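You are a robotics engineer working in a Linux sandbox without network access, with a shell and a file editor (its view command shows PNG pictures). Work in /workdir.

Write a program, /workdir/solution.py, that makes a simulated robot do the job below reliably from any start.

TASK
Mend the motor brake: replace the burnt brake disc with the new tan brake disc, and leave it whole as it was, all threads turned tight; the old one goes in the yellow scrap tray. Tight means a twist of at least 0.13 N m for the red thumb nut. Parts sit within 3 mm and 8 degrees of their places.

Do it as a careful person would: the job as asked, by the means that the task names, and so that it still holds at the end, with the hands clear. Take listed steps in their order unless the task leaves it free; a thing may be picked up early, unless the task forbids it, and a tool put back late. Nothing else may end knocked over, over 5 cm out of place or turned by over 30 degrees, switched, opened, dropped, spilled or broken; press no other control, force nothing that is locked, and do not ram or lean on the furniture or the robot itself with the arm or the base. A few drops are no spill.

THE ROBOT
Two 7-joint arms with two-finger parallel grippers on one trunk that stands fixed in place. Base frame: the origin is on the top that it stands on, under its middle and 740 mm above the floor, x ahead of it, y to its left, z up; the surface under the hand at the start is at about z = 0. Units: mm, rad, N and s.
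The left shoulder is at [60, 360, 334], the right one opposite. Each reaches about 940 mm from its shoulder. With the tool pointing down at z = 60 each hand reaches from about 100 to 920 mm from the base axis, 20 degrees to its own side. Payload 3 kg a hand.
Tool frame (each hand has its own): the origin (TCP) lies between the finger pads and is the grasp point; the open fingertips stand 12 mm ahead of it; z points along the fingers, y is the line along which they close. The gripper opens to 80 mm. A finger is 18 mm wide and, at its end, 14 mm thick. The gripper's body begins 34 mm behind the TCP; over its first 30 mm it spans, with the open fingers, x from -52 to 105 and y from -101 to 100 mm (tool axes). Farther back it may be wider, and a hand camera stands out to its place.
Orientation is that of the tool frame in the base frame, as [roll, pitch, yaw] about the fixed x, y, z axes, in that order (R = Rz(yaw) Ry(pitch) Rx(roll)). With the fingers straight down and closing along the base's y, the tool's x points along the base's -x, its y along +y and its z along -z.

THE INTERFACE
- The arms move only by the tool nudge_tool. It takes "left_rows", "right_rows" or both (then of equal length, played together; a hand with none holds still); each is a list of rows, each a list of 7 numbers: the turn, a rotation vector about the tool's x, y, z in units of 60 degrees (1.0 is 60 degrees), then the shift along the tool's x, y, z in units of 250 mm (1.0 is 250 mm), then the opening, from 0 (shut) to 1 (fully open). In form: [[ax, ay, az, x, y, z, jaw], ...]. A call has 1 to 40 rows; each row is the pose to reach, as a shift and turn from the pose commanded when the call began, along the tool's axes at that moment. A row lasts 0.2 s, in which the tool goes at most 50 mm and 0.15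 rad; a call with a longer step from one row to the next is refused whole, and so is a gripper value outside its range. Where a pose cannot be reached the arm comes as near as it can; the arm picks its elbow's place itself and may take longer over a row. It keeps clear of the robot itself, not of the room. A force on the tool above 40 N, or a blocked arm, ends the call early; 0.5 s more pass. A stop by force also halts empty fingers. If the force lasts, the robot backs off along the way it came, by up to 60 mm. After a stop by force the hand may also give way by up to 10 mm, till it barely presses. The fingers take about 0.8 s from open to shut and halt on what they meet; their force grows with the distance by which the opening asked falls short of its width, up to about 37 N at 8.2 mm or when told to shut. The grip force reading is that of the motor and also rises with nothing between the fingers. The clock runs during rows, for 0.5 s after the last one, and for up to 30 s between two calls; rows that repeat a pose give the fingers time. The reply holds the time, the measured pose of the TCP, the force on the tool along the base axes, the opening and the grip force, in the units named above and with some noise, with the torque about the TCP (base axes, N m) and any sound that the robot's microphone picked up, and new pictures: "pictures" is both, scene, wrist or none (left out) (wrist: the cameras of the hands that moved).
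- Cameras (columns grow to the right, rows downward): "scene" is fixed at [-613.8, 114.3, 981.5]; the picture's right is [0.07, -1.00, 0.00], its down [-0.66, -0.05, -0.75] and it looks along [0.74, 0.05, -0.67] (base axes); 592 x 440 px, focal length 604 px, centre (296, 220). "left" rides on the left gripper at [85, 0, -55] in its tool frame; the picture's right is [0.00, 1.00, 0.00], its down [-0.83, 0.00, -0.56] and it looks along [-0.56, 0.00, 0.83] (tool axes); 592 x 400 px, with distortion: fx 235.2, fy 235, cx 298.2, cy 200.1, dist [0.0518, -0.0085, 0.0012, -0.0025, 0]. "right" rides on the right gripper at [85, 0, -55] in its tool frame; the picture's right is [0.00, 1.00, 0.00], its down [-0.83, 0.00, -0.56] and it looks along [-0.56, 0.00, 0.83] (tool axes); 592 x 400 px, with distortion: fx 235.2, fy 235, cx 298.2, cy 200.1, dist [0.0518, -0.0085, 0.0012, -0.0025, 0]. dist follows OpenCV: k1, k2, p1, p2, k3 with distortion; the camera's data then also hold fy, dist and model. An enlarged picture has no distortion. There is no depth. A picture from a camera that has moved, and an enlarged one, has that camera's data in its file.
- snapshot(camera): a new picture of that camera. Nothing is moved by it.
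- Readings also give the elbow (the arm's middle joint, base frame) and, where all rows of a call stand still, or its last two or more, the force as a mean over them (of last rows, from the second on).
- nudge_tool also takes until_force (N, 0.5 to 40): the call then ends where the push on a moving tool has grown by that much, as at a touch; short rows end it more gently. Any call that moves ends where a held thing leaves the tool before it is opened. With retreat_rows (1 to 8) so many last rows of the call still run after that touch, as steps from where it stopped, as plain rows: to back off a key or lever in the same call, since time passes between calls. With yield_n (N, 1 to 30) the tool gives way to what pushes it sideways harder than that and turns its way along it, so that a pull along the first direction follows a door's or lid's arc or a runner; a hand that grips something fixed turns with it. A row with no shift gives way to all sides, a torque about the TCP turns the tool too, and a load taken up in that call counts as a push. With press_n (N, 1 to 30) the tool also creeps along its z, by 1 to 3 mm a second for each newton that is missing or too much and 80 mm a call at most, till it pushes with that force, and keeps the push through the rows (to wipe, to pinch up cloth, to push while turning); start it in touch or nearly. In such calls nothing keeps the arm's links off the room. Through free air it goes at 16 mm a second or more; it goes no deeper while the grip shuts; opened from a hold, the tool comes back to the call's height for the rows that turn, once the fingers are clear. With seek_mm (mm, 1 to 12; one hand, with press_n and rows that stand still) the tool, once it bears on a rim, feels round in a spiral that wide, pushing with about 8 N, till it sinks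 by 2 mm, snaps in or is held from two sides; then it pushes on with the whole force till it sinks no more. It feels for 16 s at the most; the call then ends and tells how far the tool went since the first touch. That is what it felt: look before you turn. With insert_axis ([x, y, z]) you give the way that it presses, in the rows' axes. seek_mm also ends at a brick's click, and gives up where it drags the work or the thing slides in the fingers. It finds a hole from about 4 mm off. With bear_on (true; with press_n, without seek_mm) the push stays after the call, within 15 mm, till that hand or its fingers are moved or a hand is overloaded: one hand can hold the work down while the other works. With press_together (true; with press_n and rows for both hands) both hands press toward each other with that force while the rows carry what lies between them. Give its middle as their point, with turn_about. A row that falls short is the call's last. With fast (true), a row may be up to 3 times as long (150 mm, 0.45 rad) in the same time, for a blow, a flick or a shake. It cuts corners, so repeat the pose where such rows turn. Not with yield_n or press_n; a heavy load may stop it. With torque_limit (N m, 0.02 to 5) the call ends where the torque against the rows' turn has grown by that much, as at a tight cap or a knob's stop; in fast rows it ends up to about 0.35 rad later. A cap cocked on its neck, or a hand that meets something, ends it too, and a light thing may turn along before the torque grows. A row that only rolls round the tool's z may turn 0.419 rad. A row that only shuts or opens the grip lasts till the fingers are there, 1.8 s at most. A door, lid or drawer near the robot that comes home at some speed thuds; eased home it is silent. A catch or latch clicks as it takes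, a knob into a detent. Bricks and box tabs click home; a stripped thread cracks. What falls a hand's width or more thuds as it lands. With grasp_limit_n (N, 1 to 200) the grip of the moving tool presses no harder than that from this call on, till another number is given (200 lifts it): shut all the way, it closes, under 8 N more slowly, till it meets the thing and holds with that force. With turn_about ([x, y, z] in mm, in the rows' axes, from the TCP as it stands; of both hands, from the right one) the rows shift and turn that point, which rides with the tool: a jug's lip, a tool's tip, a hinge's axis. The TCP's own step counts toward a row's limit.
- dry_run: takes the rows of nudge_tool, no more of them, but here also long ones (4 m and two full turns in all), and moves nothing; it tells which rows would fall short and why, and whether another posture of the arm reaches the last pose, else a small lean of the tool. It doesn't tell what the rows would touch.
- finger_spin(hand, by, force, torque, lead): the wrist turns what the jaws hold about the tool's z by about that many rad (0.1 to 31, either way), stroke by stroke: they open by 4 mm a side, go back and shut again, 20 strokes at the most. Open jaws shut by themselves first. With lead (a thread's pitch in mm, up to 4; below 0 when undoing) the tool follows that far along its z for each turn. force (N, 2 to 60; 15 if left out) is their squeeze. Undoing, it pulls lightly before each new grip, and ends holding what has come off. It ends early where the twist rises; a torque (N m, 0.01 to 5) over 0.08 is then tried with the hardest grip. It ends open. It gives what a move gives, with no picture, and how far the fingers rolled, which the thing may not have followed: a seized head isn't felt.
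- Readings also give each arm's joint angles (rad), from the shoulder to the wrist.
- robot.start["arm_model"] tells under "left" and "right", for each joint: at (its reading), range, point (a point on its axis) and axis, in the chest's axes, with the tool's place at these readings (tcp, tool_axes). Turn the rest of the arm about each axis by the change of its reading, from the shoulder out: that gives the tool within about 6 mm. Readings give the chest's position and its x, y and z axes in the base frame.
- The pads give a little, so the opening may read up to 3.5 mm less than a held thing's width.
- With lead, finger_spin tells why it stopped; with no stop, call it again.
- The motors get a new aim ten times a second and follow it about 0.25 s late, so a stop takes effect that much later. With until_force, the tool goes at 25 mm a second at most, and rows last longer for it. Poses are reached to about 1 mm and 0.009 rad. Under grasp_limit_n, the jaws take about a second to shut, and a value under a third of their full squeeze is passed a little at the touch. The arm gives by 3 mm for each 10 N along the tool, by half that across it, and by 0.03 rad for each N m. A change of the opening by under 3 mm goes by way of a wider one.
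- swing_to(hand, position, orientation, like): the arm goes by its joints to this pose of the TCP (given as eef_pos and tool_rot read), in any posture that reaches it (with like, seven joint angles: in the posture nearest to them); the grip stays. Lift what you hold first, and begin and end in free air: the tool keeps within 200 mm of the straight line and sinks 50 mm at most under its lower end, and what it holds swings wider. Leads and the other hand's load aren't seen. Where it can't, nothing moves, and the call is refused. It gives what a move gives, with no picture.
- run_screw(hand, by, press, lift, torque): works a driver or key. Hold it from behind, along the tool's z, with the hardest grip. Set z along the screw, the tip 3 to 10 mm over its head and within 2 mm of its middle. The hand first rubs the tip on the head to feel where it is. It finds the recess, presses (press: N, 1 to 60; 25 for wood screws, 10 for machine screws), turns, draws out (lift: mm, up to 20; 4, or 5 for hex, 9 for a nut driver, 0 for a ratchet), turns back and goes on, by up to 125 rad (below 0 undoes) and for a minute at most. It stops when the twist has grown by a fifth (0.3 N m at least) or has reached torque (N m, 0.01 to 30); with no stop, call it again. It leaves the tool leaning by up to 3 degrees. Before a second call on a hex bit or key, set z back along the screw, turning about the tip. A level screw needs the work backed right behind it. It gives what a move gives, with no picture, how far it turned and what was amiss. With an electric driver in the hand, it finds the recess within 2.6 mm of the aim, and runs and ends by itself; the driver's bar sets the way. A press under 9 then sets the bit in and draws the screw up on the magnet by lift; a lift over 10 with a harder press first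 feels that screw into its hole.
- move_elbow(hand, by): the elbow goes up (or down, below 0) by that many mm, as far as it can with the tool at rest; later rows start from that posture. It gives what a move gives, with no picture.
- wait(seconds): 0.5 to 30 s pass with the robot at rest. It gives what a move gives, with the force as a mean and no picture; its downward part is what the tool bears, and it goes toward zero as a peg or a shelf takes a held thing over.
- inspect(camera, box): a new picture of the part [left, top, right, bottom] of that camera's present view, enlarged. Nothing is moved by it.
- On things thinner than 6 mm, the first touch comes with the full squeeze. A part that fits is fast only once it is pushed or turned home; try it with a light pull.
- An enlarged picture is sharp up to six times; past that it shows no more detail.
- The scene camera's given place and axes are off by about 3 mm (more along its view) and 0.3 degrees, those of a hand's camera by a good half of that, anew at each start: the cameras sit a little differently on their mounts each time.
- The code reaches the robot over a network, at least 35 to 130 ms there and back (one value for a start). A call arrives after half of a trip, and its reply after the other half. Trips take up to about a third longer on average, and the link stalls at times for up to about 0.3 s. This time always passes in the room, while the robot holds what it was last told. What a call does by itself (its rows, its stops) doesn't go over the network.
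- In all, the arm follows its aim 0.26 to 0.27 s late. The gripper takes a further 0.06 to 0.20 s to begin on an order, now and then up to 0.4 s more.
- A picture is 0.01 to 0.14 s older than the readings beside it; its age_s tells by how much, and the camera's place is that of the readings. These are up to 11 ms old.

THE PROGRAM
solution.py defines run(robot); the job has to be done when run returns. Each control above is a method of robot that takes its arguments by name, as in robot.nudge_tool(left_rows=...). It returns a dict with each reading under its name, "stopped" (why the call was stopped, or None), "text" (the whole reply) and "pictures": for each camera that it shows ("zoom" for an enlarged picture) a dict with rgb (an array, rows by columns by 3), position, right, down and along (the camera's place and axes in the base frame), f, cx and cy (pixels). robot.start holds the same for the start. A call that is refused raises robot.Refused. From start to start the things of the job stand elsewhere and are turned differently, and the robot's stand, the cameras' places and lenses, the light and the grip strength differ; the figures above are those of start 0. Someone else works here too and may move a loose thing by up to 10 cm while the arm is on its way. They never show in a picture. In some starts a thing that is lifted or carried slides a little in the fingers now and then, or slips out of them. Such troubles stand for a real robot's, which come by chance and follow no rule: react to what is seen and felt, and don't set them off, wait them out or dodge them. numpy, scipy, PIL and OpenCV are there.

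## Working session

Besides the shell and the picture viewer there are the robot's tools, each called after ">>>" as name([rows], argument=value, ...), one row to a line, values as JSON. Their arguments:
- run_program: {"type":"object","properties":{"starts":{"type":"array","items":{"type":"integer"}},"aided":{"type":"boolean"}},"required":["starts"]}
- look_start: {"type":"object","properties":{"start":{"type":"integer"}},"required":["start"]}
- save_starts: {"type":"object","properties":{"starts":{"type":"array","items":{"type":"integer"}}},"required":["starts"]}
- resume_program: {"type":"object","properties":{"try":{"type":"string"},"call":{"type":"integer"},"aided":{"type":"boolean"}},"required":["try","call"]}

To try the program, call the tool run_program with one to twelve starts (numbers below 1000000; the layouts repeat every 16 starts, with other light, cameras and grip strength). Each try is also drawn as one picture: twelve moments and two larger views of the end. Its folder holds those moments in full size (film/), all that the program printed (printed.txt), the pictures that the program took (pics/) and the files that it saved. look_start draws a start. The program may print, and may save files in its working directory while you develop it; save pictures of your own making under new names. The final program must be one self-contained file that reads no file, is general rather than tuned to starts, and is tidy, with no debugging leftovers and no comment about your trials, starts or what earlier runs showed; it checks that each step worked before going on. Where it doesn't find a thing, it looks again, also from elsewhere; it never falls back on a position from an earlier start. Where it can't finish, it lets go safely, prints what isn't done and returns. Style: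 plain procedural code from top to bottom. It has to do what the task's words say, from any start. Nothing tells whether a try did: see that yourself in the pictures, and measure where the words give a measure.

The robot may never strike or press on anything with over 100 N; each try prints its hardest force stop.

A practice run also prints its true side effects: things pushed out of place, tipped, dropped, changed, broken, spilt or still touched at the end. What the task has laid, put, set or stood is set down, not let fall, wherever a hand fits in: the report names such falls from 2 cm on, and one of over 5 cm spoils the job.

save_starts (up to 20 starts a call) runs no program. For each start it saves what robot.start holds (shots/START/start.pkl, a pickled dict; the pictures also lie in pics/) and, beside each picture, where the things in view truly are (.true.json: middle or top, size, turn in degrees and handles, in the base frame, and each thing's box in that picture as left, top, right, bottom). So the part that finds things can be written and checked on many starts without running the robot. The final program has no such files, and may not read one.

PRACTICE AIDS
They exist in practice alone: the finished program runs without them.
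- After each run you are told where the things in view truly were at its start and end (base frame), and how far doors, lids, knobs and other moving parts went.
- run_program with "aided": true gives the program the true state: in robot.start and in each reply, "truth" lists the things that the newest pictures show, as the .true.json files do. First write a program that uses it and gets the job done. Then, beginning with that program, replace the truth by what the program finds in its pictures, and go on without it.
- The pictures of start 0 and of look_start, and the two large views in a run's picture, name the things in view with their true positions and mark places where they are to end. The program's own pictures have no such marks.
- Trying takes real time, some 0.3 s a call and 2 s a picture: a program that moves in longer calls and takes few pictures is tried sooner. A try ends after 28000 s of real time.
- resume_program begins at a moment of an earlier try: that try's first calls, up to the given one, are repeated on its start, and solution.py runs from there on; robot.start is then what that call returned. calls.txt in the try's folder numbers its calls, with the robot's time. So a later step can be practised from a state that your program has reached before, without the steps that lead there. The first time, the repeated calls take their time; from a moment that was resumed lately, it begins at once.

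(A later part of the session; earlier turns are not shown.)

```bash
cd /workdir; cat dev/main.py | sed -n 520,1100p
```

```text
    size = np.array(lens["rgb"].shape[1::-1])
    half = np.clip(radius * lens["f"] / ((point - view["position"]) @ view["along"]) / size[1], 1 / 12, 0.5) * size
    middle = np.clip(project(view, point), half, size - half)
    return keep(robot.inspect(camera="right", box=[int(v) for v in (*(middle - half), *(middle + half))]), "zoom")


def lookouts(robot):
    """Pictures from high over the bench."""
    pictures = []
    for *eye, yaw in LOOKOUTS:
        pose = np.array([*(eye - tool_axes(yaw, 0.6) @ [85, 0, -55]), yaw, 0.6])
        approach(robot, [pose + [back, -back, 0, 0, 0] for back in (0, 20, 40, 60)], 0)
        pictures.append(look(robot))
    return pictures


def search(robot, name):
    """Find a part roughly: from here, or from high over the bench, or else where it belongs on the brake."""
    kind = kind_of(name)
    taken = [solid(place, PARTS[kind_of(other)]["radius"], 10) for other, place in places.items()]
    taken += world["misses"] + [solid(solids["brake"][0], 60 + PARTS[kind]["radius"], 10)]
    taken += [world["tray"]] * (kind not in ("nut", "burnt"))
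    at = spot(kind, [look(robot)], taken)
    if at is None:
        at = spot(kind, lookouts(robot), taken)
    if at is not None:
        return np.array([*at, 4 * in_tray(at), 0])
    if name in seats:
        world["misses"].clear()
        return seats[name] + [0, 0, THREAD * (kind == "nut"), 0]
    raise RuntimeError(f"the {name} is nowhere to be seen")


def measure(robot, name, place):
    """The exact place of a part that stands upright about here, or None."""
    kind, part = kind_of(name), PARTS[kind_of(name)]
    picture = zoom(robot, place[:3] + part["height"] / 2 * UP, 1.15 * part["radius"] + 12)
    yaw = place[3] + wrap(plate_turn(picture, place) - place[3], THIRD) if kind == "plate" else place[3]
    spread = [8, 8, 3 * (kind == "cover"), 0, 0, 0.2 * (kind == "plate")]
    origin, axes, share = fit_outline([picture], part["outline"], place[:3], turn("z", yaw), spread, 8)
    if share < 0.6:
        return None
    yaw = square_turn([picture], origin, np.eye(3)) if kind == "disc" else np.arctan2(axes[1, 0], axes[0, 0])
    return np.array([*origin[:2], place[2], yaw])


def locate_tray(robot, pictures):
    at = spot("tray", pictures)
    if at is None:
        pictures = lookouts(robot)
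        at = spot("tray", pictures)
    if at is None:
        raise RuntimeError("the tray is nowhere to be seen")
    outlines = []
    for picture in pictures:
        labels = cv2.connectedComponents(plan_view(picture, 28)["warm"].astype(np.uint8))[1]
        cells = GRID[(labels == labels[tuple(((at - GRID[0, 0]) / CELL).astype(int))]) & (labels > 0)]
        if len(cells):
            outlines.append(cv2.minAreaRect(cells.astype(np.float32)))
    middle, size, degrees = min(outlines, key=lambda box: np.abs(np.sort(box[1]) - [120, 140]).sum())
    yaw = np.radians(degrees + 90 * (size[0] < size[1]))
    world["tray"] = solid(middle, 8, 31, yaw, (63, 53))
    for k, (out, along) in enumerate([(68, 58), (58, 68)] * 2):
        side = yaw + k * np.pi / 2
        solids[f"tray wall {k}"] = solid(middle + out * heading(side)[:2], 3, 31, side, (0, along))


# ---------------------------------------------------------------- taking and putting

def grip_pose(kind, place, yaw, lean):
    """The pose that has the pads' lower half on the part's hub and the fingertips just over its flange."""
    height = PARTS[kind]["grip"] - 12 + 6 * np.cos(lean) + 9 * abs(np.sin(lean))
    return np.array([*(place[:3] + height * UP - 6 * tool_axes(yaw, lean)[:, 2]), yaw, lean])


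def carry_pose(place, yaw, lean):
    """The pose that has the held part at this place."""
    return np.array([*(place[:3] - tool_axes(yaw, lean) @ held["at"]), yaw, lean])


def held_place():
    position, axes = tool()
    part_axes = axes @ held["axes"]
    return np.array([*(position + axes @ held["at"]), np.arctan2(part_axes[1, 0], part_axes[0, 0])])


def fitted():
    """The names of the brake's own solids and of the parts on it."""
    return world["fixed"] + [name for name in places if on_brake(name)]


def grasp(robot, name):
    """Shut the jaws on a part and note how it lies in them."""
    set_jaws(robot, 0)
    (position, axes), place = tool(), places.pop(name)
    if abs(now["right_grip_width"] - PARTS[kind_of(name)]["width"]) > 2.5:
        raise RuntimeError(f"the fingers did not close on the {name}")
    world["misses"].clear()
    held.update(name=name, at=axes.T @ (place[:3] - position) * [1, 0, 1], axes=axes.T @ turn("z", place[3]), lean=hand()[4])


def release(robot):
    name, place = held["name"], held_place()
    held.clear()
    places[name] = place
    set_jaws(robot, PARTS[kind_of(name)]["opening"])
    move(robot, raised(hand(), 30))


def pick(robot, name, leans=LEANS, yaw=None):
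    """Look where a part is now, and take hold of it."""
    kind, part = kind_of(name), PARTS[kind_of(name)]
    set_jaws(robot, part["opening"])
    for _ in range(8):
        if name not in places:
            places[name] = search(robot, name)
        if on_brake(name) and kind == "nut":
            return unscrew(robot, name)
        place, skip = places[name], fitted() if on_brake(name) else [name]
        poses = free_poses(lambda *angles: grip_pose(kind, place, *angles), part["opening"], skip, leans,
                           hand()[3] if yaw is None else yaw)
        pose = approach(robot, poses, 60) if poses else None
        found = place if on_brake(name) and "plate" in seats else None if pose is None else measure(robot, name, place)
        if found is None:
            world["misses"].append(solid(places.pop(name), 16, 10))
            continue
        places[name] = found
        if np.linalg.norm((found - place)[:2]) < 3:
            pose = grip_pose(kind, found, *pose[3:])
            move(robot, pose, step=4, until_force=4)
            early = hand()[2] - pose[2]
            if early > 4 and not on_brake(name):
                raise RuntimeError(f"the hand met something over the {name}")
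            places[name] = found + [0, 0, (early + 1) * (early > 4), 0]
            return grasp(robot, name)
    raise RuntimeError(f"the {name} was not found")


def lower(robot, pose):
    """Lower the held part till it bears; tell whether that was at about the expected height."""
    if move(robot, raised(pose, 8), step=5, until_force=4):
        if move(robot, raised(pose, -14), step=1.5, until_force=3):
            return False
    return hand()[2] < pose[2] + 10


def free_spots(name, others):
    """Spots of bare bench for a part, within easy reach and out of the way; best first."""
    radius, cells = PARTS[kind_of(name)]["radius"], GRID[::3, ::3]

    def distance(point):
        return np.linalg.norm(cells - point[:2], axis=-1)

    reach, brake = distance(world["shoulder"]), distance(seats["cover"])
    tall = 50 * (name == "cover")
    # Each margin with the least that it may be, and what it should be.
    margins = [(world["room"][::3, ::3] - radius, 12, 35), (world["edge"][::3, ::3], 125, 190),
               (reach, 350, 420), (-reach, -785, -690 - tall), (brake - radius, 100 + tall, 135 + 3 * tall),
               (cells[..., 0], 60, 130), (distance(solids["mast"][0]), 150, 200),
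               (distance(solids["left arm"][0]), 220, 300),
               (gap(np.dstack([cells, 0 * reach]), world["tray"]) - radius, 15 + tall, 40 + tall)]
    for other, place in others.items():
        wide = 50 * ("cover" in (name, other))
        margins.append((distance(place) - radius - PARTS[kind_of(other)]["radius"], 20 + wide / 2, 45 + wide))
    margins += [(distance(point) - radius, 70, 80) for point in world["occupied"]]
    good = np.all([margin > least for margin, least, _ in margins], axis=0)
    cost = brake / 200 + sum(np.clip((fair - margin) / (fair - least), 0, 1) ** 2 for margin, least, fair in margins)
    return [np.array([*cell, 0]) for cell in cells[good][np.argsort(cost[good])]]


def parking_poses(name):
    """Poses that stand the held part on the bench, leaving room for the plate while that is to come."""
    others, opening = dict(places), PARTS[kind_of(name)]["opening"]
    if on_brake("plate"):
        for at in free_spots("plate", others):
            if free_poses(lambda *angles: grip_pose("plate", at, *angles), 56, (), [0], 0, 10):
                others["plate"] = at
                break
    for at in free_spots(name, others):
        poses = free_poses(lambda *angles: carry_pose(at, *angles), opening, (), [held["lean"]], hand()[3], 10)
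        yield from [pose for pose in poses if pose[3] - bearing(at) < 2.4][:1]


def park(robot):
    """Stand the held part on a free spot of the bench."""
    name = held["name"]
    for _ in range(4):
        pose = approach(robot, parking_poses(name), 35)
        if lower(robot, pose):
            release(robot)
            places[name][2] = 0
            return
        world["occupied"].append(pose[:2])
    raise RuntimeError(f"there is no free spot for the {name}")


def insert(robot, name):
    """Set the held part on its seat and press it home."""
    part, seat = PARTS[kind_of(name)], seats[name]
    match = hand()[3] + wrap(seat[3] - held_place()[3])
    yaws = match + (part["period"] or np.pi / 12) * np.arange(-24, 25)
    yaws = sorted(yaws, key=lambda yaw: abs(yaw - hand()[3]) + (0 if name == "disc" else 9 * abs(wrap(yaw - match))))
    poses = (carry_pose(seat, yaw, 0) for yaw in yaws)
    pose = approach(robot, (pose for pose in poses if in_reach(pose) and clearance([pose], 60, fitted()) > 5), 135 - seat[2])
    feel_in(robot, pose, part["entry"] - seat[2])
    play(robot, [roll_row(0)] * 8, press_n=12)


def feel_in(robot, pose, depth):
    """Lower the held part into its fit, feeling round about wherever it stands up on an edge."""
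    move(robot, raised(pose, depth + 8), step=5, until_force=4)
    move(robot, raised(pose, -5), step=2, until_force=4)
    for twist in (0, 0, 0.07, -0.14, 0.21, -0.28, None):
        if hand()[2] < pose[2] + min(0.65 * depth, 10):
            return
        if twist is None or (twist and not PARTS[kind_of(held["name"])]["period"]):
            raise RuntimeError(f"the {held['name']} does not go on")
        if twist:
            play(robot, [roll_row(twist * k / 8) for k in range(1, 9)], press_n=6, torque_limit=0.12)
        play(robot, [roll_row(0)] * 5, press_n=10, seek_mm=4)


def feel_height(robot, name):
    """How far a part under the hand stands over its seat, felt with the fingertips."""
    opening, level = PARTS[kind_of(name)]["probe"]
    pose = np.array([*seats[name][:2], seats[name][2] + level + 12, hand()[3], 0])
    set_jaws(robot, opening)
    move(robot, raised(pose, -5), step=2.5, until_force=4)
    height = hand()[2] - pose[2]
    move(robot, raised(hand(), 25))
    return height


# ---------------------------------------------------------------- the nuts

def stroke_middle(name):
    """The yaw at which the jaws stand square to the line from a stud to the shaft."""
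    seat = seats[name]
    inward = np.arctan2(*(seats["plate"] - seat)[1::-1])
    for yaw in sorted(inward + np.pi * np.arange(-2, 3), key=lambda yaw: abs(yaw - bearing(seat) - 0.8)):
        poses = [grip_pose("nut", seat, yaw + end * STROKE / 2, 0) for end in (-1, 0, 1)]
        if all(map(in_reach, poses)) and clearance(poses, 27, fitted()).min() > 5:
            return yaw
    raise RuntimeError(f"there is no room to turn {name}")


def stroke_pose(name, way):
    """The pose from which a nut on its stud is turned; way 1 does it up."""
    return grip_pose("nut", places[name], stroke_middle(name) + way * STROKE / 2, 0)


def reach_nut(robot, name, way):
    """Bring the open fingers down round a nut on its stud."""
    set_jaws(robot, PARTS["nut"]["opening"])
    pose = approach(robot, [stroke_pose(name, way)], 30)
    if not move(robot, pose, step=4, until_force=6):
        raise RuntimeError(f"the hand met something over {name}")


def grip_anew(robot, name, way):
    """Let go of the nut, roll back to the beginning of a stroke and grip it there."""
    pose = stroke_pose(name, way)
    set_jaws(robot, PARTS["nut"]["opening"])
    back = hand()[3] - pose[3]
    if abs(back) > 0.1:
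        play(robot, [roll_row(back * k / 5, world["opening"]) for k in range(1, 6)])
    move(robot, pose)
    set_jaws(robot, 0)
    if abs(now["right_grip_width"] - PARTS["nut"]["width"]) > 2.5:
        del places[name]
        raise RuntimeError(f"{name} is not on its stud")


def strokes(robot, name, way, **options):
    """Give a nut four strokes, about one turn, and end with it gripped; tell whether they ran through."""
    grip_anew(robot, name, way)
    forth = [roll_row(way * STROKE * k / 4) for k in range(5)]
    back = [roll_row(way * STROKE * k / 4, PARTS["nut"]["opening"]) for k in range(4, -1, -1)]
    height = places[name][2] - seats[name][2] - way * 4 * STROKE / (2 * np.pi)
    places[name] = seats[name] + [0, 0, np.clip(height, 0, THREAD), 0]
    return play(robot, forth[1:] + (back + forth) * 3, **options)


def comes_off(robot):
    """Pull lightly at the gripped nut and tell whether it follows."""
    start = hand()
    move(robot, raised(start, 4), step=2)
    return hand()[2] - start[2] > 2 and now["right_contact_force"][2] > -3


def unscrew(robot, name):
    reach_nut(robot, name, -1)
    for _ in range(12):
        strokes(robot, name, -1)
        if places[name][2] > seats[name][2] + THREAD - 0.1:
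            low = hand()[2]
            if comes_off(robot):
                places[name][2] += hand()[2] - low
                return grasp(robot, name)
    raise RuntimeError(f"{name} does not come off")


def set_on_stud(robot, name):
    loose, middle = seats[name] + [0, 0, THREAD, 0], stroke_middle(name)
    pose = approach(robot, [carry_pose(loose, np.clip(hand()[3], middle - 0.6, middle + 0.6), 0)], 30)
    feel_in(robot, pose, PARTS["nut"]["entry"] - loose[2])
    held.clear()
    places[name] = loose


def run_down(robot, name):
    """Start the nut between the fingers on its thread, and turn it till it bears."""
    for _ in range(4):
        strokes(robot, name, 1, press_n=4, torque_limit=0.12)
        if not comes_off(robot):
            break
        move(robot, raised(hand(), -8), step=1.5, until_force=3)
        places[name] = seats[name] + [0, 0, THREAD, 0]
    else:
        raise RuntimeError(f"{name} does not take the thread")
    for _ in range(12):
        if not strokes(robot, name, 1, torque_limit=0.1):
            set_jaws(robot, PARTS["nut"]["opening"])
            move(robot, raised(hand(), 30))
            height = feel_height(robot, name)
            places[name] = seats[name] + [0, 0, np.clip(height, 0, THREAD), 0]
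            if height < 1.3:
                return
            reach_nut(robot, name, 1)
    raise RuntimeError(f"{name} does not run down")


def tighten(robot, name):
    """Turn a nut in small steps till it holds the twist at rest."""
    reach_nut(robot, name, 1)
    for _ in range(8):
        grip_anew(robot, name, 1)
        last, twists = hand()[3] - STROKE + 0.1, [0, 0]
        while hand()[3] > last and len(twists) < 32:
            play(robot, [roll_row(0.08)] * 2)
            twists.append(-now["right_wrist_torque"][2])
            if np.mean(twists[-3:]) > TWIST:
                places[name] = seats[name].copy()
                set_jaws(robot, PARTS["nut"]["opening"])
                return move(robot, raised(hand(), 30))
    raise RuntimeError(f"{name} does not get tight")


# ---------------------------------------------------------------- the job

def make_room(robot):
    """Lift both hands and stand the left arm aside."""
    note(robot.nudge_tool(left_rows=[[0, 0, 0, 0, 0, -0.16 * k, 1] for k in (1, 2, 3)],
                          right_rows=[[0, 0, 0, 0, 0, -0.12 * k, 1] for k in (1, 2, 3)]))
    aside = solids["left arm"][0] + 480 * heading(1.65)[:2]
    note(robot.swing_to(hand="left", position=[*aside, 620], orientation=[np.pi, 0, 1.65 - np.pi],
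                        like=[-1.65, -0.1, 0, 1.5, 0, 1.8, 0]))


def survey(robot):
    """Find the bare bench, the tray, the brake and the new disc."""
    overhead = lookouts(robot)
    map_bench([dict(robot.start["pictures"][side]) for side in ("left", "right")] + overhead)
    locate_tray(robot, overhead)
    brake = spot("brake", overhead)
    if brake is None:
        raise RuntimeError("the brake is nowhere to be seen")
    seats["cover"] = np.array([*brake, PARTS["cover"]["seat"], 0])
    places["cover"] = seats["cover"].copy()
    solids["brake"] = solid(brake, 72, 130)
    disc = spot("disc", overhead, [world["tray"], solids["brake"]])
    if disc is not None:
        places["disc"] = np.array([*disc, 0, 0])


def take_off(robot, name):
    if not held:
        pick(robot, name)
    if name == "cover" and held_place()[2] > 40:
        seats[name] = held_place() * [1, 1, 0, 1] + [0, 0, PARTS[name]["seat"], 0]
    park(robot)


def measure_brake(robot):
    """Find the open brake's axis and studs, and with them the error of the camera's mount."""
    centre, pictures = seats["cover"][:3] * [1, 1, 0], []
    set_jaws(robot, 80)
    for swing, aside, height in ((1.6, 60, 215), (3.0, 80, 165), (1.0, 85, 160), (-0.2, 60, 270), (-1.4, 70, 175)):
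        yaw = bearing(centre) + swing
        approach(robot, [np.array([*(centre + (85 - aside) * heading(yaw) + height * UP), yaw, 0])], 0)
        pictures.append(zoom(robot, centre + 100 * UP, 76))
    values, at = level_view(pictures[0], "red", centre + 102 * UP, np.eye(3), 62)
    yaw = np.angle(np.sum((values > 0.22) * np.exp(3j * np.angle(at)))) / 3
    outline = [ring(9.75, 93.3, 103.3, "red", STUD_RADIUS * heading(k * THIRD)) for k in range(3)]
    outline += [ring(23.85, 108, 109.8, "dark"), ring(10.85, 109.8, 124.1, "light")]
    spread = [5, 5, 0, 0, 0, 0.1, 1.7, 1.7, 1.7, 0.003, 0.003, 0.003]
    centre, axes, share = fit_outline(pictures, outline, centre, turn("z", yaw), spread, 4)
    if share < 0.6:
        world["mount"] = np.zeros(6)
        raise RuntimeError("the open brake does not look as it should")
    yaw = np.arctan2(axes[1, 0], axes[0, 0])
    solids.update(brake=solid(centre, 68, 78), foot=solid(centre, 82, 12), shaft=solid(centre, 10, 122))
    seats["cover"][:2] = centre[:2]
    for name in ("wheel", "plate", "burnt disc"):
        seats[name] = np.array([*centre[:2], PARTS[kind_of(name)]["seat"], yaw])
    for k, name in enumerate(NUTS):
        seats[name] = np.array([*(centre + STUD_RADIUS * heading(yaw + k * THIRD))[:2], PARTS["nut"]["seat"], 0])
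        solids[f"stud {k}"] = solid(seats[name], 7, 105)
    places.update({name: seat.copy() for name, seat in seats.items() if name != "cover"})
    world["fixed"] = ["brake", "foot", "shaft", "stud 0", "stud 1", "stud 2"]


def measure_square(robot):
    """Find how the shaft's square is turned, from the hole of the disc on it."""
    seat, pictures = seats["burnt disc"], []
    for swing in (1.4, 0.6, -0.2):
        yaw = bearing(seat) + swing
        approach(robot, [np.array([*(seat[:3] + 65 * heading(yaw) + 100 * UP), yaw, 0])], 0)
        pictures.append(zoom(robot, seat[:3] + 18 * UP, 20))
    seats["disc"] = np.array([*seat[:3], square_turn(pictures, seat[:3], np.eye(3))])


def tray_poses(pose_at, leans):
    """Poses pose_at(spot, yaw, lean) for spots about the middle of the tray's floor."""
    middle, _, _, axes, _, _ = world["tray"]
    spots = [np.array([*(middle + axes @ shift), 4]) for shift in ((0, 0), (14, 0), (-14, 0), (0, 14), (0, -14))]
    return [pose for at in spots
            for pose in free_poses(lambda *angles: pose_at(at, *angles), 38, ["burnt disc"], leans, bearing(at))]


def scrap_old_disc(robot):
    name = "burnt disc"
    if name not in places and not held:
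        places[name] = search(robot, name)
    if not held and in_tray(places[name]):
        return
    if not held:
        plans = tray_poses(lambda *plan: grip_pose("burnt", *plan), LEANS)
        pick(robot, name, sorted(LEANS, key=lambda lean: abs(lean - plans[0][4])) if plans else LEANS)
    for _ in range(4):
        before = world["tray"][0]
        pose = approach(robot, tray_poses(carry_pose, [held["lean"] + lean for lean in LEANS[:5]]), 125)
        locate_tray(robot, [look(robot)])
        if np.linalg.norm(world["tray"][0] - before) < 10:
            move(robot, raised(pose, 35), step=15)
            if lower(robot, pose):
                release(robot)
                move(robot, raised(hand(), 70))
                del places[name]
                places[name] = search(robot, name)
                if in_tray(places[name]):
                    return
                break
    raise RuntimeError("the burnt disc is not in the tray")


def pick_upright(robot, name, yaw=None):
    """Take a fresh hold of a part with the hand upright, by way of a free spot if it stands in a tight one."""
    for _ in range(3):
        if held:
            park(robot)
        pick(robot, name, yaw=yaw)
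        if abs(held["lean"]) < 0.05:
            return
    raise RuntimeError(f"the {name} cannot be taken upright")


def refit(robot, name):
    pick_upright(robot, name)
    insert(robot, name)
    release(robot)
    height = feel_height(robot, name)
    places[name] = seats[name] + [0, 0, max(height, 0), 0]
    if abs(height) > 1.5:
        raise RuntimeError(f"the {name} is not on its seat")


def refit_nut(robot, name):
    if on_brake(name):
        reach_nut(robot, name, 1)
    else:
        pick_upright(robot, name, stroke_middle(name))
        set_on_stud(robot, name)
    run_down(robot, name)


def withdraw(robot):
    """Set down what is still held, open the hand and lift it clear."""
    if held:
        move(robot, raised(hand(), -hand()[2]), step=3, until_force=4)
        release(robot)
    set_jaws(robot, min(now["right_grip_width"] + 10, 80))
    move(robot, raised(hand(), max(260 - hand()[2], 0)))


JOB = [
    ("make room", make_room),
    ("look the bench over", survey),
    ("take off the cover", take_off, "cover"),
    ("measure the brake", measure_brake),
    ("take off the code wheel", take_off, "wheel"),
    *[(f"take off {name}", take_off, name) for name in NUTS],
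    ("take off the pressure plate", take_off, "plate"),
    ("measure the shaft's square", measure_square),
    ("put the burnt disc in the tray", scrap_old_disc),
    ("fit the new disc", refit, "disc"),
    ("refit the pressure plate", refit, "plate"),
    *[(f"refit {name}", refit_nut, name) for name in NUTS],
    *[(f"tighten {name}", tighten, name) for name in NUTS],
    ("refit the code wheel", refit, "wheel"),
    ("refit the cover", refit, "cover"),
]


def attempt(robot, text, step, *arguments):
    """Do one step of the job, beginning it anew after a trouble; tell whether it got done."""
    for _ in range(5):
        try:
            step(robot, *arguments)
            return True
        except (RuntimeError, robot.Refused) as trouble:
            print(f"{text}: {trouble}")
            if not held:
                withdraw(robot)
    return False


def begin(robot):
    note(robot.start)
    left, right = (np.add(robot.start["arm_model"][side]["point"][0], now["chest position"])[:2] for side in ("left", "right"))
    world.update(shoulder=right, mount=np.zeros(6), opening=80, lens=keep(robot.start, "right"), occupied=[], misses=[], fixed=["brake"])
    solids.update({"mast": solid((0, 0), 45, 100), "left arm": solid(left, 60, 400)})


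def run(robot):
    begin(robot)
    for done, entry in enumerate(JOB):
        if not attempt(robot, *entry):
            print("Not done:", ", ".join(text for text, *_ in JOB[done:]))
            break
    withdraw(robot)
```

```bash
cd /workdir; cat dev/tail.py; cat dev/build.py; cat dev/sum.sh; cat dev/ed.py; ls runs | tail -12; ls runs/027_start2 | head -30
```

```text
# ======================= development hooks =======================
import pickle, base64, zlib, time, builtins, traceback, functools
np.set_printoptions(precision=2, suppress=True, linewidth=200)
_log = open('log.txt', 'w'); _n = [CALL0]; _depth = [0]; _wall = [1e9]
def L(*a): builtins.print((f"{_n[0]:4d} {now.get('time', 0):6.1f} " + ' '.join(str(x) for x in a)).replace('array', '').replace('np.float64', '').replace('np.', '').replace('  ', ' ').replace('  ', ' ').replace('(right hand): the force on the tool changed by as much as', 'touch'), file=_log, flush=True)
def print(*a): L('!!', *a); 'Not done' in a[0] and builtins.print(*a)
def T(r, names=None):
    t = r.get('truth'); t = t['things'] if isinstance(t, dict) else t
    return [x for x in t or [] if not names or any(n in x['name'] for n in names)]
class Proxy:
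    def __init__(s, r): s.r = r; s.start = r.start; s.Refused = r.Refused
    def __getattr__(s, k):
        def f(**kw):
            _n[0] += 1
            r = getattr(s.r, k)(**kw)
            if k == 'dry_run':
                if 'every row' not in r['text']: L('dry', r['text'][28:120])
                return r
            e = r.get('right_elbow')
            if e: _wall[0] = min(_wall[0], (844 - e[0] + e[1]) / 1.414)
            snd = {a: b for a, b in r.items() if 'sound' in a or 'heard' in a or 'micro' in a}
            if r.get('stopped') or snd or (VERBOSE and k == 'nudge_tool'):
                L('  >', len(kw.get('right_rows', [])), {a: b for a, b in kw.items() if 'rows' not in a}, (r.get('stopped') or '').replace('(right hand): the force on the tool changed by as much as', 'touch').replace('(right hand): ', '')[:60], snd or '', r['right_eef_pos'], 'F', r['right_contact_force'], 'T', r['right_wrist_torque'][2], [x['yaw'] for x in T(r, ['thumb']) if np.linalg.norm(np.subtract(x['centre'][:2], r['right_eef_pos'][:2])) < 4], 'w', r['right_grip_width'])
            if k == 'move_elbow': L('elbow', now['right_elbow'], '->', e, 'tcp', np.subtract(r['right_eef_pos'], now['right_eef_pos']))
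            if k == 'inspect':
                xs = [x for x in T(r) if 'centre' in x and np.linalg.norm(np.array(x['centre'][:2]) - now['right_eef_pos'][:2]) < 25]
                if xs: L('  true', [(x['name'].split()[-1], x['centre'], x.get('yaw'), x.get('tilt')) for x in xs])
            return r
        return f
def _trace(name, show=lambda a, r: r):
    fn = globals()[name]
    @functools.wraps(fn)
    def g(*a, **k):
        _depth[0] += 1
        try: r = fn(*a, **k)
        finally: _depth[0] -= 1
        L(name, show(a, r)); return r
    globals()[name] = g
_trace('fit_outline', lambda a, r: (r[0], np.degrees(Rotation.from_matrix(r[1]).as_rotvec()), round(r[2], 2)))
NAMES = {'cover': 'cover', 'wheel': 'wheel', 'nut': 'thumb', 'plate': 'plate', 'disc': 'tan brake', 'burnt': 'burnt'}
def truly():
    if not held: return ''
    p = held_place(); xs = [x for x in T(now, [NAMES[kind_of(held['name'])]])]
    if not xs: return 'unseen'
    mid = p[:3] + tool()[1] @ held['axes'] @ [10 * 0, 0, PARTS[kind_of(held['name'])]['height'] / 2]
    x = min(xs, key=lambda x: np.linalg.norm(x['centre'] - mid))
    return 'HELD', held['name'], (x['centre'] - mid).round(1), x.get('tilt'), now['right_grip_width']
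_trace('approach', lambda a, r: (r, 'q', np.round(now['right_joint angles'], 1), truly()))
_trace('search'); _trace('feel_height', lambda a, r: (a[1], round(r, 1))); _trace('lower', lambda a, r: (r, hand()[2] - a[1][2])); _trace('comes_off', lambda a, r: (r, now['right_contact_force']))
_trace('square_turn', lambda a, r: np.degrees(r)); _trace('locate_tray', lambda a, r: world['tray'][0])
_trace('grasp', lambda a, r: (a[1], held['at'], now['right_grip_width'], now['right_grip_force'], now['right_contact_force']))
_trace('feel_in', lambda a, r: hand() - a[1]); _trace('measure_brake', lambda a, r: (world['mount'] * [1, 1, 1, 1e3, 1e3, 1e3], seats['plate']))
_pics = [0]; _keep = keep
def keep(reply, name):
    p = _keep(reply, name); _pics[0] += 1
    pickle.dump((dict(p), world.get('mount'), dict(held), T(reply)), open(f'pic_{_n[0]:04d}.pkl', 'wb')); return p
_play = play
def play(robot, rows, **options):
    name, z0 = held.get('name'), hand()
    try: return _play(robot, rows, **options)
    except RuntimeError:
        at = hand(); L('SLIP', name, 'from', z0, 'at', at)
        robot.wait(seconds=0.7); r = robot.snapshot(camera='scene'); xs = T(r, [NAMES[kind_of(name)]]); L('LANDED', name, [(x['centre'], x['yaw'], x['tilt']) for x in xs])
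        raise
def run(robot):
    robot = Proxy(robot); t0 = time.time()
    if STATE:
        note(robot.start)
        for d, v in zip((world, solids, places, seats, held), pickle.loads(zlib.decompress(base64.b64decode(STATE)))): d.update(v)
    else: begin(robot)
    try:
        if EXTRA: return extra(robot)
        for i, entry in enumerate(JOB):
            if i < FIRST or i > LAST: continue
            L('=====', i, entry[0], f'real {time.time() - t0:.0f} wall {_wall[0]:.0f}')
            if not attempt(robot, *entry): print('Not done:', entry[0]); break
            pickle.dump((_n[0], (world, solids, places, seats, held)), open(f'state_{i + 1}.pkl', 'wb'))
        withdraw(robot); L('===== end', f'real {time.time() - t0:.0f} wall {_wall[0]:.0f}')
    except Exception: L(traceback.format_exc()); builtins.print('CRASH')
"""build.py [clean] [state=runs/x/state_k.pkl] [last=k] [first=k] [v] [extra=file]"""
import sys,pickle,zlib,base64,numpy as np
a=dict((x.split('=')+[1])[:2] for x in sys.argv[1:])
s=open('/workdir/dev/main.py').read()
if 'clean' not in a:
    st,call,first='',0,0
    if 'state' in a:
        call,d=pickle.load(open(a['state'],'rb')); first=int(a['state'].split('state_')[1][:-4])
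        for k in('room','edge'): d[0][k]=d[0][k].round().astype(np.int16)
        d[0]['lens']={k:v for k,v in d[0]['lens'].items() if k not in('warm','cool','light','dark','red')}; d[0]['lens']['rgb']=np.zeros_like(d[0]['lens']['rgb'])
        st=base64.b64encode(zlib.compress(pickle.dumps(d,protocol=4),9)).decode(); print('resume at call',call,'step',first)
    s+=f"\n\nSTATE={st!r}\nCALL0={call}\nFIRST={a.get('first',first)}\nLAST={a.get('last',99)}\nVERBOSE={'v' in a}\nTRUTH={'truth' in a}\nEXTRA={'extra' in a}\n"+open('/workdir/dev/tail.py').read()
    if 'extra' in a: s+=open(a['extra']).read()
open('/workdir/solution.py','w').write(s); compile(s,'s','exec'); print(len(s))
#!/bin/bash
# one-glance summary of a run's logs
for d in /workdir/runs/$1_start*; do echo "## ${d##*start}: $(grep ===== $d/log.txt | tail -2 | cut -c1-70 | tr '\n' ' ')"; grep -E "SLIP|LANDED|!!|Traceback|Error|blocked" $d/log.txt | cut -c1-${2:-150} | awk '{k=$0; sub(/^ *[0-9]+ [0-9.]+ /,"",k); if(k!=p) print; p=k}' | head -${3:-8}; done
import re
P='/workdir/dev/main.py'
class Ed:
    def __init__(s): s.t=open(P).read()
    def rep(s,a,b):
        assert s.t.count(a)==1,(s.t.count(a),a); s.t=s.t.replace(a,b)
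    def fn(s,name,new):
        m=re.search(r'^def '+name+r'\(.*?(?=^\S|\Z)',s.t[0:],re.S|re.M)
        i=m.start(); j=re.search(r'\n\n\n|\Z',s.t[i:]).start()+i
        s.t=s.t[:i]+new.strip('\n')+s.t[j:] if new else s.t[:i]+s.t[j+3:]
    def save(s): compile(s.t,'m','exec'); open(P,'w').write(s.t.rstrip('\n')+'\n')
026_start5
026_start6
026_start7
027_start10
027_start11
027_start12
027_start14
027_start15
027_start2
027_start3
027_start4
027_start8
calls.txt
film
film.png
log.txt
pic_0000.pkl
pic_0006.pkl
pic_0009.pkl
pic_0012.pkl
pic_0015.pkl
pic_0019.pkl
pic_0022.pkl
pic_0036.pkl
pic_0040.pkl
pic_0044.pkl
pic_0048.pkl
pic_0052.pkl
pic_0214.pkl
pic_0217.pkl
pic_0220.pkl
pic_0229.pkl
pic_0236.pkl
pic_0240.pkl
pic_0243.pkl
pic_0262.pkl
pic_0282.pkl
pic_0336.pkl
pic_0383.pkl
pics
printed.txt
solution.py
```

```bash
cd /workdir; grep -n "tighten" runs/027_start2/log.txt | head; L=$(grep -n "tighten nut 1" runs/027_start2/log.txt | head -1 | cut -d: -f1); sed -n "$((L-30)),$((L+60))p" runs/027_start2/log.txt | cut -c1-220
```

```text
482: 426 932.8 ===== 16 tighten nut 1 real 1223 wall 249
679: 622 1145.5 !! tighten nut 1: nut 1 does not get tight
878: 820 1361.5 !! tighten nut 1: nut 1 does not get tight
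1077:1018 1579.6 !! tighten nut 1: nut 1 does not get tight
1276:1216 1795.2 !! tighten nut 1: nut 1 does not get tight
1475:1414 2012.9 !! tighten nut 1: nut 1 does not get tight
1478:1416 2016.0 !! Not done: tighten nut 1
 398 853.9 > 5 {} [246.1, 173.5, 113.8] F [0.2, -0.1, 0.2] T -0.02 [179.0] w 27.0
 399 855.6 > 1 {} [245.9, 173.5, 110.1] F [-0.1, -0.7, 1.1] T 0.01 [179.0] w 27.0
 400 856.4 > 1 {} [245.6, 173.7, 110.2] F [-1.5, 1.3, -1.1] T -0.04 [179.0] w 18.6
 401 857.5 > 34 {'torque_limit': 0.1} [245.2, 175.3, 110.0] F [-2.2, 6.4, -0.7] T 0.0 [165.0] w 18.6
 402 867.8 > 1 {} [245.3, 175.4, 110.0] F [0.5, -0.3, 0.0] T 0.0 [165.0] w 26.5
 403 869.2 > 5 {} [246.3, 173.9, 110.2] F [0.7, -0.7, -0.3] T 0.03 [165.0] w 26.5
 404 871.0 > 1 {} [244.8, 174.0, 109.6] F [-0.2, 0.1, -0.1] T -0.03 [165.0] w 26.5
 405 871.8 > 1 {} [245.5, 173.7, 109.9] F [0.7, -0.2, -1.1] T -0.04 [165.0] w 18.9
 406 872.9 > 34 {'torque_limit': 0.1} [245.5, 174.8, 110.2] F [0.1, 2.7, -0.1] T 0.02 [151.0] w 19.0
 407 883.7 > 1 {} [245.6, 173.6, 110.1] F [-0.3, 0.9, 0.4] T 0.0 [151.0] w 27.0
 408 884.8 > 5 {} [245.1, 173.1, 109.6] F [-1.3, 0.0, -0.4] T 0.0 [151.0] w 27.0
 409 886.5 > 1 {} [246.3, 174.0, 109.1] F [-0.2, 0.4, -0.3] T -0.01 [151.0] w 27.0
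 410 887.3 > 1 {} [245.9, 174.4, 109.2] F [-1.6, 1.3, 0.9] T 0.0 [151.0] w 19.1
 411 888.4 > 34 {'torque_limit': 0.1} [246.1, 174.6, 108.5] F [1.2, 2.1, -0.3] T -0.02 [141.0] w 18.8
 412 898.8 > 1 {} [246.4, 174.9, 109.6] F [-0.1, 0.3, 0.6] T 0.05 [141.0] w 27.0
 413 899.9 > 5 {} [247.0, 174.0, 108.9] F [0.7, 0.0, -0.4] T -0.02 [141.0] w 27.0
 414 901.5 > 1 {} [245.8, 173.7, 107.6] F [0.2, -0.2, 0.0] T 0.01 [141.0] w 27.0
 415 902.4 > 1 {} [245.7, 173.8, 107.7] F [0.1, 0.3, -0.4] T 0.01 [141.0] w 18.7
 416 903.4 > 34 {'torque_limit': 0.1} [245.9, 174.8, 107.7] F [1.8, 1.4, 0.0] T -0.01 [123.0] w 18.9
 417 913.7 > 1 {} [245.2, 174.6, 107.3] F [0.8, 0.5, -1.2] T -0.01 [122.0] w 26.9
 418 915.2 > 5 {} [246.1, 174.2, 107.7] F [0.2, 0.6, -0.1] T 0.01 [122.0] w 26.9
 419 916.9 > 1 {} [245.7, 174.3, 106.5] F [0.0, -0.9, 0.7] T -0.03 [122.0] w 26.9
 420 917.8 > 1 {} [245.8, 174.3, 106.5] F [0.3, -0.7, 0.5] T 0.02 [123.0] w 18.5
 421 918.8 > 34 {'torque_limit': 0.1} stopped in row 25 the torque grew by the amount asked; the c [245.7, 175.1, 105.6] F [-0.8, 1.0, 0.3] T 0.01 [-162.0] w 27.0
 422 926.5 > 1 {} [245.5, 175.2, 105.6] F [-0.3, -0.4, -0.7] T 0.0 [-162.0] w 27.0
 423 927.3 > 2 {} [245.3, 175.5, 135.4] F [-0.1, -0.2, 0.6] T 0.0 [-162.0] w 27.0
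 424 928.4 > 1 {} [245.2, 175.6, 135.5] F [-0.7, 0.5, -0.9] T 0.02 [-162.0] w 0.3
 425 929.5 > 10 {'until_force': 4} stopped in row 10 the force on the tool passed its limit at [245.8, 173.8, 117.2] F [-0.2, 0.4, 0.0] T -0.04 [-162.0] w 0.3
 426 932.0 > 1 {} [246.1, 173.8, 142.6] F [-0.2, 0.0, 0.0] T -0.02 [-162.0] w 0.3
 426 932.8 feel_height ('nut 3', (0.2))
 426 932.8 ===== 16 tighten nut 1 real 1223 wall 249
 427 932.8 > 1 {} [246.0, 173.9, 142.5] F [0.7, 0.6, 0.3] T -0.02 [-162.0] w 27.2
 429 933.9 > 7 {} [328.2, 151.0, 135.9] F [0.3, -0.1, 0.6] T 0.01 [] w 27.2
 430 936.1 elbow [238.8, -240.2, 578.3] -> [193.6, -213.8, 593.3] tcp [-0.3 0.1 0.2]
 430 937.5 approach (([327.95, 151.49, 105.8 , 3.18, 0. ]), 'q', ([ 0.7, 0.4, 0.4, 2.1, -0.3, 0.7, -1.9]), '')
 431 937.5 > 8 {'until_force': 6} [328.4, 152.0, 105.2] F [0.2, 0.0, 0.3] T 0.02 [] w 27.2
 432 939.7 > 1 {} [328.6, 151.9, 105.4] F [-0.7, 0.1, 0.1] T 0.02 [] w 27.2
 433 940.5 > 1 {} [327.6, 151.5, 105.3] F [0.8, -0.4, 0.2] T 0.01 [] w 27.2
 434 941.4 > 1 {} [327.7, 152.6, 105.4] F [0.8, 6.3, 0.3] T 0.03 [] w 18.6
 435 942.7 > 2 {} [327.7, 152.7, 105.4] F [-0.6, 0.9, 1.6] T 0.09 [] w 18.6
 436 943.7 > 2 {} [327.7, 152.7, 105.4] F [3.0, 7.0, -0.5] T 0.13 [] w 18.6
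 437 944.8 > 2 {} [327.7, 152.7, 105.4] F [0.8, 3.9, 0.6] T 0.12 [] w 18.6
 438 945.8 > 2 {} [327.6, 152.8, 105.4] F [2.2, 8.2, -0.1] T 0.1 [] w 18.6
 439 946.9 > 2 {} [327.5, 152.9, 105.4] F [0.8, 7.4, -0.4] T 0.13 [] w 18.6
 440 947.9 > 2 {} [326.9, 153.3, 105.4] F [0.2, 6.8, 0.4] T 0.17 [] w 19.0
 441 949.1 > 2 {} [327.4, 153.2, 105.4] F [-1.1, 6.5, 0.2] T 0.1 [] w 18.9
 442 950.2 > 2 {} [327.8, 152.7, 105.6] F [3.0, 8.7, -0.2] T 0.11 [] w 18.9
 443 951.2 > 2 {} [327.9, 152.7, 105.7] F [1.3, 5.7, 0.0] T 0.1 [] w 18.8
 444 952.3 > 2 {} [327.9, 152.8, 105.7] F [1.7, 3.8, -0.5] T 0.24 [] w 18.7
 445 953.5 > 2 {} [328.2, 152.5, 105.7] F [3.4, 5.0, 0.0] T 0.15 [] w 18.7
 446 954.6 > 2 {} [328.6, 152.0, 105.9] F [1.9, 2.7, 0.4] T 0.16 [] w 18.7
 447 955.6 > 2 {} [328.4, 152.2, 105.9] F [2.0, 3.1, 0.2] T 0.19 [] w 18.7
 448 956.7 > 2 {} [328.6, 151.8, 106.0] F [2.6, 4.9, -0.6] T 0.17 [] w 18.8
 449 957.8 > 2 {} [328.5, 151.8, 106.0] F [3.3, 2.7, 0.2] T 0.18 [] w 18.7
 450 958.8 > 2 {} [328.4, 151.2, 105.9] F [1.2, 1.1, 1.3] T 0.19 [] w 18.7
 451 959.9 > 2 {} [328.3, 151.1, 105.9] F [2.9, 2.7, -0.5] T 0.14 [] w 19.2
 452 960.9 > 2 {} [328.2, 150.8, 105.9] F [2.7, 1.0, 1.7] T 0.1 [] w 19.0
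 453 962.0 > 2 {} [328.5, 150.5, 105.8] F [3.8, 1.2, 0.6] T 0.05 [] w 19.0
 454 963.0 > 2 {} [328.1, 151.2, 105.5] F [3.2, 3.3, 0.5] T 0.13 [] w 18.9
 455 964.1 > 1 {} [327.1, 150.7, 105.7] F [-0.2, -0.1, -0.5] T 0.01 [] w 26.7
 456 965.3 > 5 {} [327.4, 151.1, 106.1] F [0.3, 0.5, 0.1] T -0.02 [] w 26.7
 457 967.3 > 1 {} [328.2, 151.7, 105.1] F [-0.2, 0.7, 0.7] T 0.01 [] w 26.7
 458 968.1 > 1 {} [328.6, 152.6, 105.0] F [0.1, 4.8, 0.5] T 0.02 [] w 18.9
 459 969.4 > 2 {} [327.7, 152.7, 105.0] F [-0.9, 3.7, 0.5] T 0.09 [] w 18.9
 460 970.4 > 2 {} [327.2, 152.7, 105.0] F [0.2, 4.0, -0.4] T 0.15 [] w 18.9
 461 971.5 > 2 {} [327.2, 152.9, 105.0] F [-2.5, 7.1, 0.6] T 0.06 [] w 18.9
 462 972.5 > 2 {} [327.1, 153.0, 105.1] F [-0.8, 4.8, 0.2] T 0.05 [] w 18.5
 463 973.6 > 2 {} [327.4, 152.9, 105.1] F [0.7, 9.0, -0.1] T 0.15 [] w 18.6
 464 974.7 > 2 {} [327.7, 152.9, 105.2] F [-0.4, 7.4, 0.6] T 0.22 [] w 18.9
 465 975.7 > 2 {} [328.2, 152.7, 105.2] F [0.2, 6.1, 0.0] T 0.17 [] w 19.3
 466 976.8 > 2 {} [328.6, 152.2, 105.2] F [1.5, 3.9, -1.0] T 0.11 [] w 18.9
 467 977.8 > 2 {} [328.5, 152.1, 105.2] F [1.8, 6.3, 0.8] T 0.06 [] w 18.9
 468 978.9 > 2 {} [328.7, 151.9, 105.3] F [2.1, 5.4, -1.1] T 0.14 [] w 18.7
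 469 979.9 > 2 {} [328.4, 152.1, 105.3] F [1.8, 3.0, -0.8] T 0.15 [] w 18.6
 470 981.0 > 2 {} [328.5, 151.9, 105.3] F [2.4, 5.5, -0.1] T 0.2 [] w 18.7
 471 982.0 > 2 {} [328.5, 151.8, 105.3] F [2.0, 4.1, 0.1] T 0.13 [] w 18.7
 472 983.1 > 2 {} [328.4, 151.8, 105.3] F [3.6, 5.2, 0.5] T 0.12 [] w 18.6
 473 984.1 > 2 {} [328.5, 151.9, 105.4] F [3.9, 3.5, -0.6] T 0.13 [] w 18.7
 474 985.2 > 2 {} [328.4, 152.0, 105.4] F [3.1, 1.1, 2.2] T 0.21 [] w 19.0
 475 986.2 > 2 {} [328.4, 151.8, 105.4] F [0.2, 1.2, -0.5] T 0.25 [] w 19.0
 476 987.3 > 2 {} [328.3, 151.9, 105.4] F [0.3, -0.6, 0.6] T 0.11 [] w 19.0
 477 988.4 > 2 {} [328.2, 152.0, 105.4] F [0.3, -0.7, 0.3] T 0.05 [] w 18.9
 478 989.4 > 2 {} [328.2, 151.9, 105.4] F [-0.5, -0.1, 0.7] T -0.02 [] w 18.9
 479 990.5 > 1 {} [328.2, 151.9, 105.3] F [-0.4, -0.1, 0.1] T 0.01 [] w 26.9
 480 991.5 > 5 {} [328.4, 151.8, 105.4] F [0.7, 0.1, -0.1] T -0.03 [] w 26.9
 481 993.2 > 1 {} [327.4, 151.5, 105.5] F [0.4, -0.3, -0.4] T 0.0 [] w 26.9
 482 994.0 > 1 {} [327.4, 152.6, 105.6] F [0.9, 5.4, 0.5] T 0.07 [] w 19.2
 483 995.1 > 2 {} [326.7, 152.5, 105.5] F [1.0, 8.0, 0.6] T 0.08 [] w 19.2
 484 996.1 > 2 {} [326.1, 152.7, 105.5] F [-0.4, 9.1, -0.9] T 0.19 [] w 18.9
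 485 997.2 > 2 {} [326.8, 153.1, 105.6] F [-0.5, 4.6, -1.0] T 0.15 [] w 18.9
 486 998.2 > 2 {} [326.3, 153.4, 105.6] F [-0.8, 6.0, -0.6] T 0.16 [] w 18.9
```

```bash
cd /workdir; for s in 2 3 10 11 12; do echo "#### $s"; grep -n -B6 -A3 -E "force on the tool passed its limit at|blocked" runs/027_start$s/log.txt | grep -v until_force | grep -B5 -A3 -E "stopped in row.*(passed its limit|blocked)" | cut -c1-200 | head -30; done
```

```text
#### 2
#### 3
226- 206 458.5 > 2 {} [89.1, 133.7, 46.3] F [-0.5, -0.4, 0.6] T 0.04 [77.0] w 26.8
227- 206 459.5 ===== 8 take off the pressure plate real 605 wall 261
228- 207 459.5 > 1 {} [89.0, 133.8, 46.6] F [-0.4, 0.2, -0.5] T -0.01 [77.0] w 55.9
229- 209 460.8 > 9 {} [224.7, 115.6, 162.5] F [-0.1, 0.1, 0.4] T 0.01 [] w 55.9
230- 209 463.6 approach (([222.09, 116.87, 104. , 0.71, 0. ]), 'q', ([ 0.7, 0.2, 0.5, 2.4, -0.1, 0.6, 0.6]), '')
232: 211 467.2 > 1 {} stopped in row 1 the force on the tool passed its limit at 4 [220.5, 115.8, 103.4] F [-0.9, -1.4, 0.1] T -0.01 [] w 45.8
233- 211 468.2 grasp ('plate', ([-1.87, -0. , 17.4 ]), 45.8, 39.6, [-0.9, -1.4, 0.1])
234- 213 468.2 > 10 {} [261.7, 43.4, 307.9] F [0.5, 0.8, -2.7] T -0.02 [] w 45.2
235- 214 471.1 > 10 {} [384.5, -172.3, 280.0] F [0.2, 0.4, -2.6] T -0.02 [] w 45.2
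#### 10
#### 11
#### 12
```

```bash
cd /workdir; dev/sum.sh 027 170 10; grep -n -i -E "stop" runs/027_start2/calls.txt | head -5; head -5 runs/027_start2/calls.txt | cut -c1-200
```

```text
## 10:  414 868.4 ===== 16 tighten nut 1 real 1107 wall 236 1405 1894.7 ===== end real 3068 wall 236 
 609 1067.8 !! tighten nut 1: nut 1 does not get tight
1403 1892.9 !! Not done: tighten nut 1
## 11:  458 925.8 ===== 16 tighten nut 1 real 1175 wall 234 1449 1964.8 ===== end real 3191 wall 234 
 25 32.3 SLIP cover from [490.3 245.1 107.4 1.38 0.01] at [492.4 244.5 91.4 1.38 0.01]
 27 32.3 LANDED cover [([491.0, 232.0, 39.0], -136.0, 0)]
 27 32.3 !! take off the cover: the cover slipped out of the fingers
 166 312.0 SLIP nut 2 from [346.2 170.7 50.6 2.89 0. ] at [351.3 168.4 26.3 2.9 0.01]
 168 312.0 LANDED nut 2 [([313.0, 6.0, 7.0], -115.0, 0), ([347.0, 171.0, 7.0], -22.0, 0), ([175.0, 104.0, 98.0], -135.0, 0)]
 168 312.0 !! take off nut 2: the nut 2 slipped out of the fingers
 272 503.2 SLIP disc from [ 94.4 138.3 23.3 0.53 -0.12] at [178.3 64.3 141.9 0.6 -0.12]
 274 503.2 LANDED disc [([94.0, 145.0, 10.0], 26.0, 0)]
 274 503.2 !! fit the new disc: the disc slipped out of the fingers
 653 1127.9 !! tighten nut 1: nut 1 does not get tight
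## 12:  428 906.5 ===== 16 tighten nut 1 real 1186 wall 225 1419 1930.7 ===== end real 3120 wall 225 
 623 1106.4 !! tighten nut 1: nut 1 does not get tight
1417 1928.9 !! Not done: tighten nut 1
## 14:  420 893.1 ===== 16 tighten nut 1 real 1129 wall 201 1411 1932.2 ===== end real 3105 wall 201 
 615 1097.4 !! tighten nut 1: nut 1 does not get tight
1409 1930.5 !! Not done: tighten nut 1
## 15:  232 457.2 ===== 11 fit the new disc real 610 wall 267  571 670.2 ===== end real 967 wall 267 
 274 486.3 !! fit the new disc: the fingers did not close on the disc
 569 668.4 !! Not done: fit the new disc
## 2:  426 932.8 ===== 16 tighten nut 1 real 1223 wall 249 1418 2017.9 ===== end real 3367 wall 249 
 622 1145.5 !! tighten nut 1: nut 1 does not get tight
1416 2016.0 !! Not done: tighten nut 1
## 3:  230 495.4 ===== 10 put the burnt disc in the tray real 650 wall 243  318 596.8 ===== end real 819 wall 243 
 249 517.5 !! put the burnt disc in the tray: the burnt disc is not in the tray
 313 584.0 !! Not done: put the burnt disc in the tray
## 4:  15 14.4 ===== 2 take off the cover real 21 wall 282  365 71.1 ===== end real 454 wall 282 
 26 28.4 SLIP cover from [294.4 187.9 145.1 1.34 -0.01] at [324. 127.3 228.7 1.33 -0.01]
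 28 28.4 LANDED cover [([294.0, 188.0, 113.0], -131.0, 0)]
 28 28.4 !! take off the cover: the cover slipped out of the fingers
 112 33.0 !! take off the cover: the hand cannot get there
 363 69.3 !! Not done: take off the cover
## 8:  490 957.7 ===== 16 tighten nut 1 real 1214 wall 233 1482 2011.0 ===== end real 3240 wall 233 
 322 560.8 !! refit the pressure plate: the fingers did not close on the plate
 686 1162.7 !! tighten nut 1: nut 1 does not get tight
1480 2009.2 !! Not done: tighten nut 1
1 1.2 s nudge_tool
2 4.5 s swing_to
3 4.6 s dry_run
4 7.2 s nudge_tool
5 8.5 s nudge_tool
```

```bash
cd /workdir; for s in 2 3 10 11 12; do echo "#### $s"; grep -E "stopped in row" runs/027_start$s/log.txt | grep -v -E "until_force|torque_limit|seek_mm" | cut -c1-200 | head; done; echo; sed -n 228,234p runs/027_start3/log.txt | cut -c1-200
```

```text
#### 2
#### 3
 211 467.2 > 1 {} stopped in row 1 the force on the tool passed its limit at 4 [220.5, 115.8, 103.4] F [-0.9, -1.4, 0.1] T -0.01 [] w 45.8
#### 10
#### 11
 272 500.6 > 10 {} stopped in row 10 the held thing left the tool; the commande {'heard': 'thud'} [178.3, 64.3, 141.9] F [0.6, 0.4, 0.3] T -0.01 [] w 0.0
#### 12

 207 459.5 > 1 {} [89.0, 133.8, 46.6] F [-0.4, 0.2, -0.5] T -0.01 [77.0] w 55.9
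 209 460.8 > 9 {} [224.7, 115.6, 162.5] F [-0.1, 0.1, 0.4] T 0.01 [] w 55.9
 209 463.6 approach (([222.09, 116.87, 104. , 0.71, 0. ]), 'q', ([ 0.7, 0.2, 0.5, 2.4, -0.1, 0.6, 0.6]), '')
 210 463.6 > 15 {'until_force': 4} [219.4, 116.7, 103.3] F [0.9, -0.3, -0.1] T 0.03 [] w 55.9
 211 467.2 > 1 {} stopped in row 1 the force on the tool passed its limit at 4 [220.5, 115.8, 103.4] F [-0.9, -1.4, 0.1] T -0.01 [] w 45.8
 211 468.2 grasp ('plate', ([-1.87, -0. , 17.4 ]), 45.8, 39.6, [-0.9, -1.4, 0.1])
 213 468.2 > 10 {} [261.7, 43.4, 307.9] F [0.5, 0.8, -2.7] T -0.02 [] w 45.2
```

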